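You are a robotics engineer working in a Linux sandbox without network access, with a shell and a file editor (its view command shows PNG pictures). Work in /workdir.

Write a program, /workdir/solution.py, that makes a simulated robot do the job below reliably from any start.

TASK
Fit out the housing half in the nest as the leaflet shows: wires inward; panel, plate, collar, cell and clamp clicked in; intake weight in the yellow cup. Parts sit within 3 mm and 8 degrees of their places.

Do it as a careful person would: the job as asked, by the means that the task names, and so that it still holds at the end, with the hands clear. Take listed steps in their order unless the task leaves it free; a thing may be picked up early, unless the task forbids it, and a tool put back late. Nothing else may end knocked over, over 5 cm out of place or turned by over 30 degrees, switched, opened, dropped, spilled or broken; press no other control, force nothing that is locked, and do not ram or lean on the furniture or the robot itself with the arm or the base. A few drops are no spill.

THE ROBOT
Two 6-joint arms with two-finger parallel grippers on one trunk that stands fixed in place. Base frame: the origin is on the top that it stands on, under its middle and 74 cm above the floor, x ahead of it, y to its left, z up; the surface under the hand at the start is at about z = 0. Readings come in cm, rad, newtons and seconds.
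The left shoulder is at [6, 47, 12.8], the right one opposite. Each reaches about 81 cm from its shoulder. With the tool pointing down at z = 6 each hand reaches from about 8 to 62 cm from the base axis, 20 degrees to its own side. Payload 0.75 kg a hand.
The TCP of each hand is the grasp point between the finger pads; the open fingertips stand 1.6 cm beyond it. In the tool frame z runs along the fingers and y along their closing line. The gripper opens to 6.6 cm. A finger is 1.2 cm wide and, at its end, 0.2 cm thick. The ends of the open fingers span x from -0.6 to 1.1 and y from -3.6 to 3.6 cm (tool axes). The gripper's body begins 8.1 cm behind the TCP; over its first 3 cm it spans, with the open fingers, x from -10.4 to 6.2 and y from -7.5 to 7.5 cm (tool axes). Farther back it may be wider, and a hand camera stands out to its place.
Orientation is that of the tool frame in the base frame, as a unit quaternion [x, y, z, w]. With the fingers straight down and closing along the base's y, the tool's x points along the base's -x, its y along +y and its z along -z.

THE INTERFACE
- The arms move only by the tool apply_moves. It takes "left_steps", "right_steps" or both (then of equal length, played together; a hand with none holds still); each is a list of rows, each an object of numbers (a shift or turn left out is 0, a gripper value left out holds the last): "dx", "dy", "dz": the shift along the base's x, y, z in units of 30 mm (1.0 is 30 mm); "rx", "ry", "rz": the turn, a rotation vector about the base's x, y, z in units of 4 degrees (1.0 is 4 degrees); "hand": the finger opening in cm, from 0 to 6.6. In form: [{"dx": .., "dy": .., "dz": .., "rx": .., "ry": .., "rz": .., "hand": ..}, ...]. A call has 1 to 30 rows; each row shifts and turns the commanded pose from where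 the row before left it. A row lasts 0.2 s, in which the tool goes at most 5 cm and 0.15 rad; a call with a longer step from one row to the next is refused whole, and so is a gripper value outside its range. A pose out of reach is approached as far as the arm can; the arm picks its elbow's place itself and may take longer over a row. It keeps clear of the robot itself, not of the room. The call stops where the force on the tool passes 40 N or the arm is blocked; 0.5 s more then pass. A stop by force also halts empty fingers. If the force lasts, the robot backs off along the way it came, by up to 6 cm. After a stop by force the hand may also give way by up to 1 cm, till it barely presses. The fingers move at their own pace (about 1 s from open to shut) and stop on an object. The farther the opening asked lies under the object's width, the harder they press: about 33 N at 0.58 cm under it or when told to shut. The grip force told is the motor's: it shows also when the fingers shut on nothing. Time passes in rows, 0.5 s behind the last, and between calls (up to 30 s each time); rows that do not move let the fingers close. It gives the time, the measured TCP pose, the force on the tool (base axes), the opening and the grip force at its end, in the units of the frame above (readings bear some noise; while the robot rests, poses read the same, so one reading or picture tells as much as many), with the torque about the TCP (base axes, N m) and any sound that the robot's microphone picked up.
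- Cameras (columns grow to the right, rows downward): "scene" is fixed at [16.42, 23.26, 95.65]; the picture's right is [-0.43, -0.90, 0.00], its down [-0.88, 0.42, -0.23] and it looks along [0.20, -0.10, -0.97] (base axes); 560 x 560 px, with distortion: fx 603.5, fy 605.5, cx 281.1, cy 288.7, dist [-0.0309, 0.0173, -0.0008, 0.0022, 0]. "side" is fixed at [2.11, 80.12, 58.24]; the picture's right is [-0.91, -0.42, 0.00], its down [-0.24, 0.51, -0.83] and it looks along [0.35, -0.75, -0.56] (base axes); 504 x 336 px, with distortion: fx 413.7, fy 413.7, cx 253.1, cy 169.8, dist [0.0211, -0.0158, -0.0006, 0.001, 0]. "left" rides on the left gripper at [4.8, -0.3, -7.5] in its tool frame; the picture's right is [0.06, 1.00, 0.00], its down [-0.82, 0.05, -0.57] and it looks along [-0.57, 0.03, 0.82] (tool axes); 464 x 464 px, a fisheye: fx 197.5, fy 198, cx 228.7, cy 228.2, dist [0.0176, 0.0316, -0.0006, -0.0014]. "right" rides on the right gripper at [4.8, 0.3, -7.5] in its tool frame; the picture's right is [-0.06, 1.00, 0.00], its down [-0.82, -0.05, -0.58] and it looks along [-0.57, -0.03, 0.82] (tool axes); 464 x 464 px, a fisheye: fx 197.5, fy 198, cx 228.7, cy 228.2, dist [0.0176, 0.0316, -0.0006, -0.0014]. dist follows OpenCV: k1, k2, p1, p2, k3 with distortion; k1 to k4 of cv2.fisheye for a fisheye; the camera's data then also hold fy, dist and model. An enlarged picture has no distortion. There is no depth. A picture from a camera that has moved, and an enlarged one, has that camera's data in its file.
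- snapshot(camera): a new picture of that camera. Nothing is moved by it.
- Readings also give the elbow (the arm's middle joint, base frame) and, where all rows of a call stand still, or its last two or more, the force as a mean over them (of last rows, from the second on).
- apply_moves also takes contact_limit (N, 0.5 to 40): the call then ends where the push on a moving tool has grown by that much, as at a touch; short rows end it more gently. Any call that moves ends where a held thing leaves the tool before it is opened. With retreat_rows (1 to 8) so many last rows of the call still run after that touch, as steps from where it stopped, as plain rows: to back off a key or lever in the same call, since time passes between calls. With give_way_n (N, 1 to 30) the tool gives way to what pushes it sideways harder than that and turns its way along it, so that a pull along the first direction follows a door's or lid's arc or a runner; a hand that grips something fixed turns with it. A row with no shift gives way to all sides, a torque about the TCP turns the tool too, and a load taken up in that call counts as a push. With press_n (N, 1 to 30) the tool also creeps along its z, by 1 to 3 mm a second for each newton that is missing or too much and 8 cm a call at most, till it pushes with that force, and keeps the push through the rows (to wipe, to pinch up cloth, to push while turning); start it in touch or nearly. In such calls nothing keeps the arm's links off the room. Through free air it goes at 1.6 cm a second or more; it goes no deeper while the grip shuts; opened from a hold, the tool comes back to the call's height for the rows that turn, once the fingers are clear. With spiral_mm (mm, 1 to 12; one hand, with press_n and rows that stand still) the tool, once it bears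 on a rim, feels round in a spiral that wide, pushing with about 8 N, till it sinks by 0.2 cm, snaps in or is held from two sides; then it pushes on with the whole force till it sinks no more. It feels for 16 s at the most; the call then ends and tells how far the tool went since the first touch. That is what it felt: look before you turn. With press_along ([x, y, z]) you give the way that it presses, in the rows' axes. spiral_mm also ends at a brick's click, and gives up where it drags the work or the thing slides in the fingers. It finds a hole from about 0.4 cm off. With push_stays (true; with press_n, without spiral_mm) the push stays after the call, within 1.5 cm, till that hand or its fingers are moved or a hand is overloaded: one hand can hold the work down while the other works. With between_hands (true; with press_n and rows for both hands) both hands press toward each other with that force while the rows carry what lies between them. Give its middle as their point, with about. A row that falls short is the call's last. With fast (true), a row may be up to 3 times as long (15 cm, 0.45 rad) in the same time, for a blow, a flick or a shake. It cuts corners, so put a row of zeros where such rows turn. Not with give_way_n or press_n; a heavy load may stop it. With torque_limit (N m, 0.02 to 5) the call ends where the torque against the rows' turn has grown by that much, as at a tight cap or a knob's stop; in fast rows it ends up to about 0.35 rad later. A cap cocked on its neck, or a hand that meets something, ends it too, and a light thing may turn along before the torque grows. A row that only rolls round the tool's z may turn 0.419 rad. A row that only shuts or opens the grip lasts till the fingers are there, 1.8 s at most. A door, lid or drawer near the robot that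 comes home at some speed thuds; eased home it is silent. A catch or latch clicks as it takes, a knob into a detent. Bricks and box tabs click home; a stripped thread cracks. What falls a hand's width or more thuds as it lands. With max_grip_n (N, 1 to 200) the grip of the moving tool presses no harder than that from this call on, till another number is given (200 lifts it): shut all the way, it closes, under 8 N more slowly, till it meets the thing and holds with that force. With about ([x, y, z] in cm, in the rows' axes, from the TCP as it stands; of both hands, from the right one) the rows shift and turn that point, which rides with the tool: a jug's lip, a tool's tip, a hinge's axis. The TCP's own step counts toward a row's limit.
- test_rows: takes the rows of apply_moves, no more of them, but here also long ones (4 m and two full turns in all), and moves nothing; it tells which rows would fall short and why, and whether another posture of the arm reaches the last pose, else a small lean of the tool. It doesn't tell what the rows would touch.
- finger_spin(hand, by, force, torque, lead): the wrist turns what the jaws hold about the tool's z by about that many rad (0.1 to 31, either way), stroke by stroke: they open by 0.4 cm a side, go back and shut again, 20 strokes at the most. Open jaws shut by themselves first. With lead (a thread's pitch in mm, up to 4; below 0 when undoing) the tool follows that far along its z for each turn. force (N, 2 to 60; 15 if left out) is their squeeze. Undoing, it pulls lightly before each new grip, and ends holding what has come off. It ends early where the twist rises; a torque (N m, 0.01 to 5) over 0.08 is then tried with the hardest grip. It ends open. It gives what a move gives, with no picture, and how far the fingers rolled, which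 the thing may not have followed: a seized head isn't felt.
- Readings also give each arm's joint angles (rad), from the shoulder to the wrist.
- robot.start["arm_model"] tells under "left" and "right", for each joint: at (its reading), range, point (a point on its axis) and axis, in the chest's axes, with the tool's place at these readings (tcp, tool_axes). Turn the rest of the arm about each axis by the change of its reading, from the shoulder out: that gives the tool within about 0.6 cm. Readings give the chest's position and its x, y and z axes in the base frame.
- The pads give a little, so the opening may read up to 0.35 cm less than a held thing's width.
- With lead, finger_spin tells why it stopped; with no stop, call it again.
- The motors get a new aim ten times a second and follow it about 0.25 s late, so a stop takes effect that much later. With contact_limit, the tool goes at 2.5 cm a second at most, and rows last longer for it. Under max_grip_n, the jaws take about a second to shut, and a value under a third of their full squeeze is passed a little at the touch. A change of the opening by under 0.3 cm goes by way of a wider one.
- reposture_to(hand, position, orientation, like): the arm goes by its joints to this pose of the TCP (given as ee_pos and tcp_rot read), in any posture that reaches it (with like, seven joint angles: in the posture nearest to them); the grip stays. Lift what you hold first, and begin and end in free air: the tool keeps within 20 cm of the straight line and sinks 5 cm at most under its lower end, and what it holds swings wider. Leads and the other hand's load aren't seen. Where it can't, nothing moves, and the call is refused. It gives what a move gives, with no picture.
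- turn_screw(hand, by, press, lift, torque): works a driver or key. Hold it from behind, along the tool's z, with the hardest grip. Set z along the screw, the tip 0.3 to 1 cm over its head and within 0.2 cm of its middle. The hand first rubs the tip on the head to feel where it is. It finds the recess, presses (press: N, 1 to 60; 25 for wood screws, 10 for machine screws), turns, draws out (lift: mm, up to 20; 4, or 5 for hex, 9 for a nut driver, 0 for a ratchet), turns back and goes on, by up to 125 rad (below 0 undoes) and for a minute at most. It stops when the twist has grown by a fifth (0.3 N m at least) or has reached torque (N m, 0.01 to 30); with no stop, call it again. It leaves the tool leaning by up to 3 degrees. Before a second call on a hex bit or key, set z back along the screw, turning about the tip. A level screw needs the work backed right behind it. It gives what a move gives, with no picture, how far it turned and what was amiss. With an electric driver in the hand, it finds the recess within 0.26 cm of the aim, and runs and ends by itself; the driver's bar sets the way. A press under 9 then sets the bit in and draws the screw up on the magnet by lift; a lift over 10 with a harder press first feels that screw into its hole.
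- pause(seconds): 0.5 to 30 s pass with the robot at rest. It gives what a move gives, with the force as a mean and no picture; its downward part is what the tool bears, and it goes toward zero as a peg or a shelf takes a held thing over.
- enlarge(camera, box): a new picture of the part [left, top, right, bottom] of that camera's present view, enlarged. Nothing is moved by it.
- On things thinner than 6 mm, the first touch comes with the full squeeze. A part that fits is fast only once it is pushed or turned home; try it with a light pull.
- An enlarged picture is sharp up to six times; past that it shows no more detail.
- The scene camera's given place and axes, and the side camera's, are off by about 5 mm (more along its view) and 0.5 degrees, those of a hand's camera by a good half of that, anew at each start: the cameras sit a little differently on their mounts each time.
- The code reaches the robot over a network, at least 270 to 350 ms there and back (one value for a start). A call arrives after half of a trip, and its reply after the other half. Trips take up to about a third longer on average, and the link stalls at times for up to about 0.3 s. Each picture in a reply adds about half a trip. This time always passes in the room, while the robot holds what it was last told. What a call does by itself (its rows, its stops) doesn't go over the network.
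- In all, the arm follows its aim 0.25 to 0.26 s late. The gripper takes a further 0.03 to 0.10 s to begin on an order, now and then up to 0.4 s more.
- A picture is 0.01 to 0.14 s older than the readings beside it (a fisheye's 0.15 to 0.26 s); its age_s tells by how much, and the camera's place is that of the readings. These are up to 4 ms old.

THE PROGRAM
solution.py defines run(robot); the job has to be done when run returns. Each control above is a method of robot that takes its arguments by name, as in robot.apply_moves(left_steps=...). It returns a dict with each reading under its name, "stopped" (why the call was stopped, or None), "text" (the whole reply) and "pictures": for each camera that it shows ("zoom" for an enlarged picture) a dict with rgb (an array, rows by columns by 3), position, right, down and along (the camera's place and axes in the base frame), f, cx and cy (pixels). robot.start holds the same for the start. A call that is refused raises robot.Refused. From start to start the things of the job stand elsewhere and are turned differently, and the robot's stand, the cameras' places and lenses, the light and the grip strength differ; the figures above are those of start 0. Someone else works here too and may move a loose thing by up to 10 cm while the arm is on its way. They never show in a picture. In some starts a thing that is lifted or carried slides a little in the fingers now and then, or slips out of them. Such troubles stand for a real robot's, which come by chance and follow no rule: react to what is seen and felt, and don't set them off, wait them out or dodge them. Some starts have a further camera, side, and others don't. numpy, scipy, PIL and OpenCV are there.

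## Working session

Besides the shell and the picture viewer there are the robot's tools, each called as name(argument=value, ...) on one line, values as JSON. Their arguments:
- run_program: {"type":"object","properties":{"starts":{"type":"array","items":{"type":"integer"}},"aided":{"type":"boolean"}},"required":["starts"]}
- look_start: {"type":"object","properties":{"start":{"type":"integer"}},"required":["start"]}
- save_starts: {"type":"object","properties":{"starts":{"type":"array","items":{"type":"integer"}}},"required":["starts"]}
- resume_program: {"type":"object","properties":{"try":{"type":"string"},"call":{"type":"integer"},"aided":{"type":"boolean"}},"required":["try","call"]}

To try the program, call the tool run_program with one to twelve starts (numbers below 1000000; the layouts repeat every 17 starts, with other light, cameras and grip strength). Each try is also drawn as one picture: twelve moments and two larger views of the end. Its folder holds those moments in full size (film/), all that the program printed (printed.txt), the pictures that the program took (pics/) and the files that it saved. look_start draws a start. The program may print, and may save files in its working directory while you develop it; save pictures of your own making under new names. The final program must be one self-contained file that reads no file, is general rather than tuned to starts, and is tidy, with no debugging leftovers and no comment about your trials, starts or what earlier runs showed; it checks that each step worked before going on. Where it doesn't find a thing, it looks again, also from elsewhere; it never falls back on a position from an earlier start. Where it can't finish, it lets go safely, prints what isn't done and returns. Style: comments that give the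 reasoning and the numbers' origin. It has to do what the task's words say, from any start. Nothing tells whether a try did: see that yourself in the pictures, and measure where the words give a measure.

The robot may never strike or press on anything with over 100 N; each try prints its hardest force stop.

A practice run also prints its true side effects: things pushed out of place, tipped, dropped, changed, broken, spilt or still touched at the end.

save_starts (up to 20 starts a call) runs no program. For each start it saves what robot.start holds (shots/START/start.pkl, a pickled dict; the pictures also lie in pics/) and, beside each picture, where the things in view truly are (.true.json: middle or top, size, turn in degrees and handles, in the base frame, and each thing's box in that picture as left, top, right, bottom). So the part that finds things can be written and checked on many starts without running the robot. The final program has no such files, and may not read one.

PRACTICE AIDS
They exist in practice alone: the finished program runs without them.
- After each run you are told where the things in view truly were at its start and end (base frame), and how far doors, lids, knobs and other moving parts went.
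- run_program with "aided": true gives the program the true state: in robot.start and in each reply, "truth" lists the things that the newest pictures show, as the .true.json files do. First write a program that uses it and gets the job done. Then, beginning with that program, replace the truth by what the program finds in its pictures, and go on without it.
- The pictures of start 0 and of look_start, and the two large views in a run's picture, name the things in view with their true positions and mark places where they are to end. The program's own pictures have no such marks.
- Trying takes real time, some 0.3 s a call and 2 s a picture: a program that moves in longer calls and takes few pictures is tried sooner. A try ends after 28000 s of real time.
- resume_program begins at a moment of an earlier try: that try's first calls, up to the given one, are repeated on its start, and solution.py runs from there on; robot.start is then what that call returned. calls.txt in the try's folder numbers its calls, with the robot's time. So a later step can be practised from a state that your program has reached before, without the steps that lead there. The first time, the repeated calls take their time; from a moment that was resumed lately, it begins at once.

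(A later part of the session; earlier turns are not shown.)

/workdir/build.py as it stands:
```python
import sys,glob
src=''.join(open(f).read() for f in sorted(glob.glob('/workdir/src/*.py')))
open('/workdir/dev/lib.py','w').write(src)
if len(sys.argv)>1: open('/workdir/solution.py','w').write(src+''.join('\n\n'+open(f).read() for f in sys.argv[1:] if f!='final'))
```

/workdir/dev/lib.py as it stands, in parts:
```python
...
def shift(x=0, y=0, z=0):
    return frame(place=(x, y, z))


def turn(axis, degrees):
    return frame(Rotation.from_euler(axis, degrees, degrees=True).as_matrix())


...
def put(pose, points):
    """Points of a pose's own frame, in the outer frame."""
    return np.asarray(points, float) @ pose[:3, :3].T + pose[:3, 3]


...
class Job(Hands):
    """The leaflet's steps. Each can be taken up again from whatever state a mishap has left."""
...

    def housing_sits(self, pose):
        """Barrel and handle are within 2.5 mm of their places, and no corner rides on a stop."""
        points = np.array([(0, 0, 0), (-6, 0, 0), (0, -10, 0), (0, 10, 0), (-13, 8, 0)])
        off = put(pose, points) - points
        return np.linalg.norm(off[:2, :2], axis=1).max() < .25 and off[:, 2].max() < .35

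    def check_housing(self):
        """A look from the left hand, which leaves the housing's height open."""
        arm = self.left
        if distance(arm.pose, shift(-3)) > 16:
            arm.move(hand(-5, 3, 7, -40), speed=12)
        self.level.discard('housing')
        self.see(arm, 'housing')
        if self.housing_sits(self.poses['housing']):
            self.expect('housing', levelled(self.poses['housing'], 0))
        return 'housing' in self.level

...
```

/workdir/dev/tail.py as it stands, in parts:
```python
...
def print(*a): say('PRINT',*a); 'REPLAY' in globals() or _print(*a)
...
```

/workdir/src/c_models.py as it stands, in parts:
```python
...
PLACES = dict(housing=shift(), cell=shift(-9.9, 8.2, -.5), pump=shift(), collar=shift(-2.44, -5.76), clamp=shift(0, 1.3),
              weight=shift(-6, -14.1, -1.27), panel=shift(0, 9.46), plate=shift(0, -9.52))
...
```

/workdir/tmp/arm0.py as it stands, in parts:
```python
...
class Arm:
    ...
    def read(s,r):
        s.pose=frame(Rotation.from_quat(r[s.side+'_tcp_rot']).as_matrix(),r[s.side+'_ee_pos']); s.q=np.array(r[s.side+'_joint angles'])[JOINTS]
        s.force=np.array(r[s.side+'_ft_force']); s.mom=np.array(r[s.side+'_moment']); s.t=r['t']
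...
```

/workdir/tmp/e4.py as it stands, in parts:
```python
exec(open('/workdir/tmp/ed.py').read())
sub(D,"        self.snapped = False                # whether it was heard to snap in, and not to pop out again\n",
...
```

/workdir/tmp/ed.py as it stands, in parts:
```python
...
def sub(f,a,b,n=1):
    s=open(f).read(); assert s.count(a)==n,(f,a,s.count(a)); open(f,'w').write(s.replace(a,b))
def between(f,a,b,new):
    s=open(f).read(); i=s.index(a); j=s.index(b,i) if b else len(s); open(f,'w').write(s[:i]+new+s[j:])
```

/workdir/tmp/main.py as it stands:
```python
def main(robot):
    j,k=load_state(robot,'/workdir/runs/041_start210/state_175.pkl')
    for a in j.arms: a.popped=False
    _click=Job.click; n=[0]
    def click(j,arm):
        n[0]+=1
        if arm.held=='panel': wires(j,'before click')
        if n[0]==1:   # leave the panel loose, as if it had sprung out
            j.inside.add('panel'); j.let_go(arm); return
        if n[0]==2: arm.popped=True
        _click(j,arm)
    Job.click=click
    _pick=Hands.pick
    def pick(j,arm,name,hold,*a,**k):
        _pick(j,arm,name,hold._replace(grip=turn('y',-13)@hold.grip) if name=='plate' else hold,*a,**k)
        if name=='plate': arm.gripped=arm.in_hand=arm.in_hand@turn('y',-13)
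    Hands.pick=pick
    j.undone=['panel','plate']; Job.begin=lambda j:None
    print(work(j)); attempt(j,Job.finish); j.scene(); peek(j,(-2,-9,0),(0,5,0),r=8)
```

```bash
cd /workdir && cat src/d_arm.py; cat dev/tail.py
```

```text
# ---------------------------------------------------------------- moving
class Trouble(Exception):
    """A step did not work out."""


class OutOfReach(Trouble):
    """A move ended where the arm could follow no farther."""


class Blocked(Trouble):
    """The hand, or what it holds, has met something."""


OPEN = 6.6  # the gripper's widest opening
JOINTS = [0, 1, 3, 4, 5, 6]  # the readings list seven angles; the third is a dummy
# Half the dead band that friction gives each joint (rad), from slow sweeps to and fro. A wobble of
# this size that dies away leaves every joint in the middle of its band, where it no longer creeps.
PLAY = np.array([4, 16, -18, 6, 9, 4]) * 1e-3
# How stiff each joint is (N m / rad), from the lag of the joints against the force while pressing.
STIFFNESS = np.array([150, 265, 230, 20, 37, 10])


class Arm:
    """One arm. Its readings are some degrees off, so it keeps an estimate of that error (an offset for
    each joint and one for the tool) that every look improves; all poses here are in the nest's frame."""

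    def __init__(self, robot, side):
        self.robot, self.side = robot, side
        self.model = robot.start['arm_model'][side]
        self.chest_axes = np.transpose(robot.start['chest axes'])
        self.shoulder = robot.start['chest position'] + self.chest_axes @ self.model['point'][1]
        self.note(robot.start)
        self.aim = self.read.copy()
        # How far the tool rests from its command, and the variance of that in units of one landing's scatter.
        self.sag, self.sag_doubt = np.zeros(6), 9.
        self.told_mount = inv(self.read) @ View(robot.start['pictures'][side]).told
        self.mount = self.told_mount
        self.base = np.eye(4)
        self.error = np.zeros(12)
        # The fingertips lie some millimetres and 2 to 6 degrees from their reading, mostly by the light wrist's joints.
        self.doubt = np.diag(np.r_[np.radians([1, 1.5, 1.5, 3, 3, 3]), .6, .6, .6, np.radians([1, 1, 1])] ** 2)
        self.held = self.width = None       # the name of the thing in the hand, and its width between the pads
        self.gripped = self.in_hand = None  # its pose in the tool's frame: as taken, and as last seen
        self.goal = None                    # where it is to be set down, if not in its place
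        self.snapped = False                # whether it was heard to snap in
        self.popped = False                 # whether some part was heard to spring out

    def note(self, reply):
        """Take this arm's readings from a reply."""
        own = {key[len(self.side) + 1:]: value for key, value in reply.items() if key.startswith(self.side)}
        self.read = frame(Rotation.from_quat(own['tcp_rot']).as_matrix(), own['ee_pos'])
        self.angles = np.array(own['joint angles'])[JOINTS]
        self.gap = own['finger_gap']

    def forward(self, angles):
        """The tool's pose (up to a fixed shift) and its Jacobian at these joint angles."""
        pose, axes = frame(self.chest_axes), []
        for joint, angle in zip(JOINTS, angles):
            axis, point = unit(self.model['axis'][joint]), np.array(self.model['point'][joint])
            axes.append((pose[:3, :3] @ axis, put(pose, point)))
            pose = pose @ shift(*point) @ twist(np.r_[0, 0, 0, axis * (angle - self.model['at'][joint])]) @ shift(*-point)
        tool = pose @ frame(np.transpose(self.model['tool_axes']), self.model['tcp'])
        return tool, np.array([np.r_[np.cross(axis, tool[:3, 3] - point), axis] for axis, point in axes]).T

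    def effect(self, angles):
        """How the twelve errors move the tool."""
        return np.hstack([self.forward(angles)[1], np.eye(6)])

    @property
    def pose(self):
        return self.base @ stepped(self.read, self.effect(self.angles) @ self.error)

    def is_at(self, pose, within):
        """Height counts half, and a turn by what it shifts a point 3 cm from the fingertips."""
        step = step_between(self.pose @ TIP, pose @ TIP)
        return np.linalg.norm(step * [1, 1, .5, 3, 3, 3]) < within

    def grips(self):
        """The pads give, so the opening may read up to 0.35 cm under the thing's width."""
        return max(self.width - .45, .15) < self.gap < self.width + .35

    def hiders(self):
        parts = dict(finger_poses(self.pose, self.gap), palm=self.pose)
        return [(MODELS[name], pose) for name, pose in parts.items()]

    def solve(self, pose):
        """The joint angles and the reading with which the tool is truly at this pose, and how far it falls short."""
        angles, offset = self.angles, step_between(self.forward(self.angles)[0], self.read)
        for _ in range(40):
            reading = stepped(inv(self.base) @ pose, -self.effect(angles) @ self.error)
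            tool, jacobian = self.forward(angles)
            short = step_between(stepped(tool, offset), reading)
            step = np.linalg.solve(jacobian, short)
            angles = angles + step / max(1, np.abs(step).max() / .2)
            if np.abs(step).max() < 1e-4:
                break
        return (angles + np.pi) % (2 * np.pi) - np.pi, reading, np.linalg.norm(short)

    def reaches(self, pose):
        """With a tenth of a radian to spare in each joint; twice that in the elbow, which goes soft when straight.
        The wrist, 20 cm behind the tool, gets no farther than 61 cm from the shoulder."""
        if np.linalg.norm(put(inv(self.base) @ pose, [0, 0, -20]) - self.shoulder) > 62:
            return False
        angles, _, short = self.solve(pose)
        low, high = np.array(self.model['range'])[JOINTS].T
        return short < .1 and ((angles > low + [.1, .1, .2, .1, .1, .1]) & (angles < high - .1)).all()

    def aim_for(self, pose):
        """The command that brings the tool truly to this pose, and the arm's Jacobian there."""
        angles, reading, _ = self.solve(pose)
        return stepped(reading, self.sag), self.forward(angles)[1]

    def learn(self, pose, spread):
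        """A Kalman step: the tool was seen at this pose, with this covariance (base axes, prior included)."""
        effect = self.effect(self.angles)
        prior = effect @ self.doubt @ effect.T
        gain = self.doubt @ effect.T @ np.linalg.inv(prior)
        self.doubt = self.doubt - gain @ (prior - spread) @ gain.T
        for _ in range(2):
            self.error = self.error + gain @ step_between(inv(self.base) @ self.pose, inv(self.base) @ pose)

    def rows(self, aims, gap):
        """The rows, in units of 3 cm and 4 degrees, that command these poses one after the other."""
        steps = [step_between(a, b) for a, b in zip([self.aim] + aims, aims)]
        rows = [dict(zip(('dx', 'dy', 'dz', 'rx', 'ry', 'rz'), [*step[:3] / 3, *np.degrees(step[3:]) / 4]))
                for step in steps]
        if gap is not None:
            rows[0]['hand'] = float(np.clip(gap, 0, OPEN))
        return rows

    def legs(self, goals):
        """The wrist cannot roll all the way round, so a wide roll goes by a pose that has it half done. A long way
        also bends there, so as to pass 22 cm from the arm's own shoulder."""
        start, roll, shoulder = self.pose, self.angles[5], put(self.base, self.shoulder)
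        for goal in goals:
            end, half = self.solve(goal)[0][5], frame(goal[:3, :3], (start[:3, 3] + goal[:3, 3]) / 2)
            away = (half[:3, 3] - shoulder) * [1, 1, 0]
            bend = max(22 - np.linalg.norm(away), 0) * (apart(start, goal)[0] > 25)
            if abs(end - roll) > 2 or bend > 3:
                half = shift(*bend * unit(away)) @ half
                yield half @ turn('z', np.degrees(self.solve(half)[0][5] - (roll + end) / 2))
            yield goal
            start, roll = goal, end

    def clears(self, pose, down=0):
        """Whether the arm keeps clear of the robot's own body on its way to this pose, the last `down` cm of it from
        above, and 1.2 cm round it."""
        goals = [shift(*aside) @ pose for aside in ((0, 0, down), (1.2, 0, 0), (0, 1.2, 0), (-1.2, 0, 0), (0, -1.2, 0))]
        rows = self.rows([self.aim_for(goal)[0] for goal in self.legs(goals)], None)
        return "robot's body" not in self.robot.test_rows(**{self.side + '_steps': rows})['text']

    def move(self, *goals, **options):
        move({self: list(self.legs(goals))}, **options)

    def press(self, goal, newtons, rows=10):
        """Push straight down toward a pose with about this force, and ease off. The soft arm would skid outward
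        under it, so the command leads by as much as the joints will give; a wobble keeps them from sticking."""
        aim, jacobian = self.aim_for(goal)
        pushed = stepped(aim, jacobian @ (jacobian[2] * -newtons / 100 / STIFFNESS))
        step, wobble = step_between(self.aim, pushed), .6 * play(jacobian)
        aims = [stepped(self.aim, step * (row + 1) / rows + wobble * (-1) ** (row // 2)) for row in range(rows)]
        drive({self: aims + [pushed, pushed, stepped(aim, step_between(aim, pushed) / 2), aim]})

    def fingers(self, gap):
        drive({self: [self.aim] * 2}, gap)

    def picture(self, box=None):
        """A view of the hand's camera; it also tells where the tool was read at that moment."""
        view = take(self.robot, self.side, box)
        self.read = view.told @ inv(self.told_mount)
        view.pose, view.hiders = self.pose @ self.mount, self.hiders()
        return view


def finger_poses(tool, gap):
    """Where the models of both fingers are at this opening."""
    return dict(finger=tool @ shift(y=gap / 2), thumb=tool @ shift(y=-gap / 2))


def play(jacobian):
    """The tool's step that takes every joint to the edge of its dead band. The bands grow with the load,
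    that is with how far the arm is stretched out (the shoulder's lever, in cm)."""
    return jacobian @ PLAY * np.clip((abs(jacobian[2, 1]) / 52) ** 1.5, .85, 1.35)


def drive(routes, gap=None):
    """Command one arm or both through their poses, one a row and 30 rows a call."""
    lead = next(iter(routes))
    for first in range(0, len(routes[lead]), 30):
        steps = {arm.side + '_steps': arm.rows(aims[first:first + 30], gap) for arm, aims in routes.items()}
        reply = lead.robot.apply_moves(**steps)
        heard = reply.get('heard') or ''
        cut_short, back = reply['stopped'] or 'out of reach' in reply['text'], {}
        for arm, aims in routes.items():
            before = arm.read
            arm.note(reply)
            arm.snapped, arm.popped = arm.snapped or 'snap' in heard, arm.popped or 'pop' in heard
            arm.aim = stepped(arm.read, arm.sag) if cut_short else aims[:first + 30][-1]
            # The error drifts as the arm moves: about 1 mm and 0.2 degrees in 3 cm.
            cm, degrees = apart(before, arm.read)
            arm.sag_doubt += (cm / 5) ** 2 + (degrees / 15) ** 2 + .03
            arm.doubt[6:, 6:] += spread_of(np.sqrt(.003 + .004 * cm + .001 * degrees),
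                                           np.sqrt(.03 + .01 * cm + .004 * degrees))
            back[arm] = [stepped(arm.aim, step_between(arm.read, before) / max(1, cm / 3, degrees / 8))]
        if cut_short:
            if "robot's body" in reply['text'] and len(routes[lead]) > 1:
                # This near to itself the robot would refuse the next move too, so one row takes it back the way it came.
                with suppress(Trouble):
                    drive(back)
            raise Trouble(reply['stopped']) if reply['stopped'] else OutOfReach('a pose is out of reach')


def move(goals, speed=10, wobble=0., gap=None):
    """Bring each arm straight from goal to goal at `speed` cm/s; with `wobble`, shake the friction out at the end."""
    routes = {arm: [arm.aim] for arm in goals}
    for leg in zip(*goals.values()):
        aimed = {arm: arm.aim_for(goal) for arm, goal in zip(goals, leg)}
        steps = {arm: step_between(routes[arm][-1], aim) for arm, (aim, _) in aimed.items()}
        # A row may turn 0.15 rad; at the top speed of 15 cm/s, counting 22 cm for a radian keeps it under that.
        length = max(max(np.linalg.norm(step[:3]), 22 * np.linalg.norm(step[3:])) for step in steps.values())
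        rows = int(length / (.2 * speed)) + 1
        for arm, step in steps.items():
            routes[arm] += [stepped(routes[arm][-1], step * (row + 1) / rows) for row in range(rows)]
    if wobble:
        # Each swing lasts two rows, for the arm follows a quarter of a second late.
        swings = wobble * np.repeat(np.linspace(1, 0, 9) * (-1) ** np.arange(9), 2)
        for arm, (aim, jacobian) in aimed.items():
            routes[arm] += [stepped(aim, play(jacobian) * swing) for swing in swings]
    drive({arm: aims[1:] for arm, aims in routes.items()}, gap)
    if wobble:
        for arm in goals:
            gain = arm.sag_doubt / (arm.sag_doubt + 1)
            arm.sag, arm.sag_doubt = arm.sag + gain * (step_between(arm.read, arm.aim) - arm.sag), gain


def settle(goals, within=.15):
    """Let each arm come to rest at its pose in free air, `within` cm sideways and twice that in height.
    A landing scatters by about 0.8 mm, so it may take several. One that stays far off has met something."""
    sags = {arm: arm.sag for arm in goals}
    for landing, wobble in enumerate((1.3, 1.2, 1.1, 1.1, 1.2, 1.1, 1.1, 1.1)):
        if goals:
            move({arm: [goal] for arm, goal in goals.items()}, speed=4, wobble=wobble)
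            goals = {arm: goal for arm, goal in goals.items() if not arm.is_at(goal, within)}
        for arm in goals:
            if landing and np.linalg.norm((arm.sag - sags[arm])[:3]) > .7:
                arm.sag = sags[arm]
                raise Blocked(f'the {arm.side} hand has met something')


def take(robot, camera, box=None):
    """A camera's picture; with a box, that part of it, enlarged."""
    if box is None:
        return View(robot.snapshot(camera=camera)['pictures'][camera])
    return View(robot.enlarge(camera=camera, box=box)['pictures']['zoom'])


def box_round(view, point, radius):
    """The square of a view that shows this much (cm) round a point; past six times, enlarging adds nothing."""
    size = np.array(view.rgb.shape[1::-1])
    half = int(np.clip(radius * view.scale(point), size.min() / 12, size.min() / 3))
    middle = np.clip(view.project(point), half, size - half).astype(int)
    return [int(v) for v in (*middle - half, *middle + half)]


# A point on the fingertips' ends, which span x from 0.1 to 1.1 in the tool's frame.
TIP = shift(.3, 0, 1.6)


def hand(x, y, z, yaw=0, lean=0):
    """The tool's pose with the fingertips at this point, pointing down. With no yaw they close along y and the
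    camera is on the -x side; `lean` tips them toward the camera, which then looks more steeply down."""
    return shift(x, y, z) @ turn('z', yaw) @ turn('y', lean) @ DOWN @ inv(TIP)


def room(heights, tool, gap):
    """The least height of the gripper, its fingers this far open, over a relief."""
    # The body's span is that of the robot's description, with the wrist behind it. Each piece is felt along the
    # lines between its corners.
    pieces = [put(tool, box(-10.4, 6.2, -7.5, 7.5, -11.1, -8.1)), put(tool, box(-4, 4, -4, 4, -24, -11.1))]
    pieces += [put(pose, body.corners) for name, pose in finger_poses(tool, gap).items() for body in MODELS[name]]
    part = np.linspace(0, .5, 8)[:, None, None, None]
    points = np.vstack([(part * corners + (1 - part) * corners[:, None]).reshape(-1, 3) for corners in pieces])
    return heights_over(heights, points).min()


def raised(tool, cm):
    """The tool's pose so far up, as nearly straight up as fingers can go that have a thing between them."""
    return shift(*cm * unit(UP - tool[:3, 1] * tool[2, 1])) @ tool


def slant(tool):
    """Degrees between the fingers and straight down."""
    return np.degrees(np.arccos(np.clip(-tool[2, 2], -1, 1)))
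# ---- dev harness: records replies, logs fits
import pickle, copy, time, sys, os
np.set_printoptions(precision=2,suppress=True,linewidth=200)
def show(T): return np.r_[T[:3,3],Rotation.from_matrix(T[:3,:3]).as_euler('xyz',degrees=True)].round(2)
LOG=[]; FITS=[]; N=[0]; BUDGET=[620]
def say(*a):
    LOG.append(f'{N[0]:3d} '+' '.join(str(x) for x in a))
def strip(r):
    r=dict(r); r['pictures']={k:{kk:vv for kk,vv in p.items() if kk!='rgb'} for k,p in (r.get('pictures') or {}).items()}; return r
class Rec:
    def __init__(s,robot): s.r=robot; s.start=robot.start; s.Refused=robot.Refused; s.calls=[('start',{},strip(robot.start))]
    def __getattr__(s,name):
        def call(**kw):
            N[0]+=1
            if N[0]==BUDGET[0]: raise RuntimeError('budget')
            try: r=getattr(s.r,name)(**kw)
            except s.Refused as e: say('REFUSED',e); s.calls.append((name,kw,str(e))); raise
            s.calls.append((name,kw,strip(r)))
            if name not in('snapshot','enlarge'):
                extra=[l for l in r['text'].split('\n') if l.strip() and not l.startswith(('t:','left_','right_','chest','left joints allow','right joints allow'))]
                if extra or r['stopped']: say('TEXT',r['stopped'],' | '.join(extra)[:300])
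            return r
        return call
_fit=fit
def fit(views,poses,freedoms,reaches,moves=None):
    m=_fit(views,poses,freedoms,reaches,moves)
    FITS.append((N[0],','.join(list(f.names)[0] for f in freedoms),[copy.copy(v) for v in views],dict(m.poses)) if 'REPLAY' in globals() else 0)
    back=inv(m.poses['nest']) if len(poses)>1 and 'nest' in poses else np.eye(4); out=[]
    for f,v in zip(freedoms,m.moves):
        n='nest' if 'nest' in f.names else list(f.names)[0]
        out.append(f"{n} {m.shares[n]:.2f}/{m.counts[n]} "+str(np.r_[v[:3],np.degrees(v[3:])].round(2) if n in('nest','finger') else show(back@m.poses[n])))
    say('fit',len(FITS)-1,f'v{len(views)}',' | '.join(out))
    return m
_settle=settle
def settle(goals,*a,**k):
    n=N[0]; _settle(goals,*a,**k); say('settle',N[0]-n,*[step_between(g,s.pose)[:3] for s,g in goals.items()])
_fingers=Arm.fingers
def fingers(s,gap,**k):
    _fingers(s,gap,**k); say('fingers',s.side,round(gap,2),'->',s.gap,'tip',show(s.pose@TIP@DOWN))
Arm.fingers=fingers
_run=run
_print=print
def print(*a): say('PRINT',*a); 'REPLAY' in globals() or _print(*a)
def run(robot):
    rec=Rec(robot) if 'REPLAY' not in globals() else robot
    try: main(rec)
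    except Exception:
        import traceback; say(traceback.format_exc()); _print(traceback.format_exc()[-300:])
    finally:
        if 'REPLAY' not in globals():
            pickle.dump(rec.calls,open('calls.pkl','wb')); open('log.txt','w').write('\n'.join(LOG)+'\n')

def peek(j,*points,r=5):
    for p in points: j.scene(np.array(p,float),r)

_press=Arm.press
def press(s,goal,newtons,*a,**k):
    r=_press(s,goal,newtons,*a,**k); say('press',newtons,s.snapped,'off',step_between(goal,s.pose)[:3]); return r
Arm.press=press
def watch(j,P=None,r=7):
    if P is None:
        j.right.move(hand(-2,-32,22,yaw=85,lean=-20),hand(0,-21,12,yaw=85,lean=-25),speed=15,wobble=1); j.rv=j.right.picture(); j.rv.pose=j.right.pose@j.right.mount; return
    j.right.picture(box_round(j.rv,np.array(P,float),r))

JOBS=[]
_init=Job.__init__
def init(s,r): _init(s,r); JOBS.append(s)
Job.__init__=init

def save_state(j,k):
    if 'REPLAY' in globals(): return
    def clean(d): return {a:b for a,b in d.items() if a not in('robot','left','right','arms','wide','rv','near')}
    wide=copy.copy(j.wide); wide.channels={}; wide.hiders=[]
    pickle.dump((k,N[0],clean(j.__dict__),[clean(a.__dict__) for a in j.arms],wide.__dict__),open(f'state_{N[0]}.pkl','wb'))
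def load_state(robot,path):
    k,n,d,arms,wide=pickle.load(open(path,'rb')); N[0]=n
    j=Job.__new__(Job); j.__dict__.update(d); j.robot=robot; j.arms=[]
    for a in arms:
        arm=Arm.__new__(Arm); arm.__dict__.update(a); arm.robot=robot; j.arms.append(arm)
    j.left,j.right=j.arms=tuple(j.arms); j.wide=View.__new__(View); j.wide.__dict__.update(wide)
    if 'REPLAY' not in globals(): open('first','w').write(str(n))
    return j,k
_attempt=attempt
def attempt(j,step):
    say('STEP',step.__name__); ok=_attempt(j,step)
    if ok and step.__name__ not in('seat_housing','finish','inspect','<lambda>','misplace'): save_state(j,step.__name__)
    return ok
_inspect=Job.inspect
def inspect(j):
    _inspect(j); print('faults',j.undone)
Job.inspect=inspect
def whole(robot,tries=None,upto=None):
    global ORDER
    if upto: ORDER=ORDER[:ORDER.index(upto)+1]; Job.inspect=lambda j:None
    global ATTEMPTS; ATTEMPTS=tries or ATTEMPTS
    try: _run(robot)
    finally:
        j=JOBS[-1]; j.scene(); peek(j,(-2,-9,0),(0,5,0),r=8)
def rest(j,names):
    try:
        for n in names:
            if not all(attempt(j,s) for s in STEPS[n]): break
        else: j.inspect()
    finally:
        attempt(j,Job.finish); j.scene(); peek(j,(-2,-9,0),(0,5,0),r=8)

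# induced slips: DROPS[name] = list of path lengths (cm) into a carry
DROPS={}; CARRY=[0]
_carry=Hands.carry
def carry(j,arms,*a):
    CARRY[0]=all(x.goal is None for x in arms)
    try: _carry(j,arms,*a)
    finally: CARRY[0]=0
Hands.carry=carry
_drive=drive
def drive(routes,gap=None,**o):
    for arm,aims in routes.items():
        if CARRY[0] and DROPS.get(arm.held):
            run=np.cumsum([np.linalg.norm((b-a)[:3,3]) for a,b in zip([arm.aim]+aims,aims)])
            k=np.searchsorted(run,DROPS[arm.held][0])
            if k<len(aims)-18*(len(aims)>20):
                DROPS[arm.held].pop(0); name=arm.held
                _drive({a:r[:k+1] for a,r in routes.items()},gap,**o); at=arm.pose@arm.in_hand
                _drive({arm:[arm.aim]*2},arm.gap+.5); r=arm.robot.pause(seconds=.5)
                t=[t for t in r.get('truth') or [] if name in t['name'].split()[-2:]]
                print('DROP',name,'from',show(at)[:3].round(1),*[f"to {(np.array(x['centre'])-[35.5,10,3]).round(1)} {x['yaw']+90:.0f} t{x['tilt']}" for x in t[:1]])
                raise Trouble('induced')
            DROPS[arm.held][0]-=run[-1]
    _drive(routes,gap,**o)
_plan=Hands.plan
def plan(j,name,goals,gap):
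    say('plan',name,show(j.poses[name])); pickle.dump((name,j.poses,j.inside,goals),open(f'plan_{N[0]}.pkl','wb')) if 'REPLAY' not in globals() else 0
    arm,hold,goal=_plan(j,name,goals,gap); a,b=j.poses[name]@hold.grip,goal@hold.grip
    say('plan',arm.side,hold.width,'tip',(hold.grip@TIP)[:3,3].round(1),'slant',round(slant(a)),round(slant(b)),'goal',show(goal).round(0)); return arm,hold,goal
Hands.plan=plan
def rng_of(robot): return np.random.default_rng(int(abs(robot.start['left_ee_pos'][0])*100+abs(robot.start['pictures']['scene']['position'][0])*1000))
```

```bash
cd /workdir && cp -r src src_v9 && cat > tmp/e.py <<'EOF'
exec(open('/workdir/tmp/ed.py').read())
between(G,"    def housing_sits(self, pose):","    def check_housing(self):",'''    def housing_sits(self, pose, cm=.25):
        """No end of it rides on a stop, and its seats are so near to their places. Each push turns it a little
        in the nest, so till the last part is in, only barrel and handle count."""
        middle, ends = [(0, 0, 0), (-6, 0, 0)], [(0, -10, 0), (0, 10, 0), (-13, 8, 0)]
        seats = np.array(middle + [PLACES[name][:3, 3] for name in self.inside] * ('plate' in self.inside))
        off = np.linalg.norm((put(pose, seats) - seats)[:, :2], axis=1)
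        return off.max() < cm and put(pose, middle + ends)[:, 2].max() < .35

''')
sub(G,'''        """A look from the left hand, which leaves the housing's height open."""''','''        """A look from the left hand, which leaves the housing's height open. At the end it is stricter than the
        inspection by the half millimetre that the two may differ."""''')
sub(G,"""        if self.housing_sits(self.poses['housing']):
            self.expect""","""        if self.housing_sits(self.poses['housing'], .2 if 'plate' in self.inside else .25):
            self.expect""")
EOF
python3 tmp/e.py && grep -n "PLACES = " -A6 src/c_models.py && echo 'def main(robot): whole(robot)' > tmp/main.py && python3 build.py dev/tail.py tmp/main.py && python3 -c "
import sys; sys.path.insert(0,'dev')
from lib import *
j=Job.__new__(Job); j.inside={'plate','panel','cell','pump','clamp','collar'}
print(j.housing_sits(turn('z',1)), j.housing_sits(turn('z',1.3)), j.housing_sits(turn('z',1),.2))
j.inside=set(); print(j.housing_sits(turn('z',1.3)), j.housing_sits(shift(z=.4)))
"; awk 'length>125{print FILENAME": "FNR": "length}' src/*.py
```

```text
164:PLACES = dict(housing=shift(), cell=shift(-9.9, 8.2, -.5), pump=shift(), collar=shift(-2.44, -5.76), clamp=shift(0, 1.3),
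165-              weight=shift(-6, -14.1, -1.27), panel=shift(0, 9.46), plate=shift(0, -9.52))
166-# Outlines from above, to spot things in a wide picture.
167-SHAPES = dict(nest=('brown', [(BOARD_RIM, 1)]),
168-              housing=('white', [(rectangle(-3.1, 3.1, -10, 9.9), 1), (HANDLE, 1), (HANDLE_HOLE, 0)]),
169-              clamp=('black', [(rectangle(-1.8, 1.8, -.8, .8), 1)]))
170-
True False False
True False
src/g_job.py: 256: 126
```

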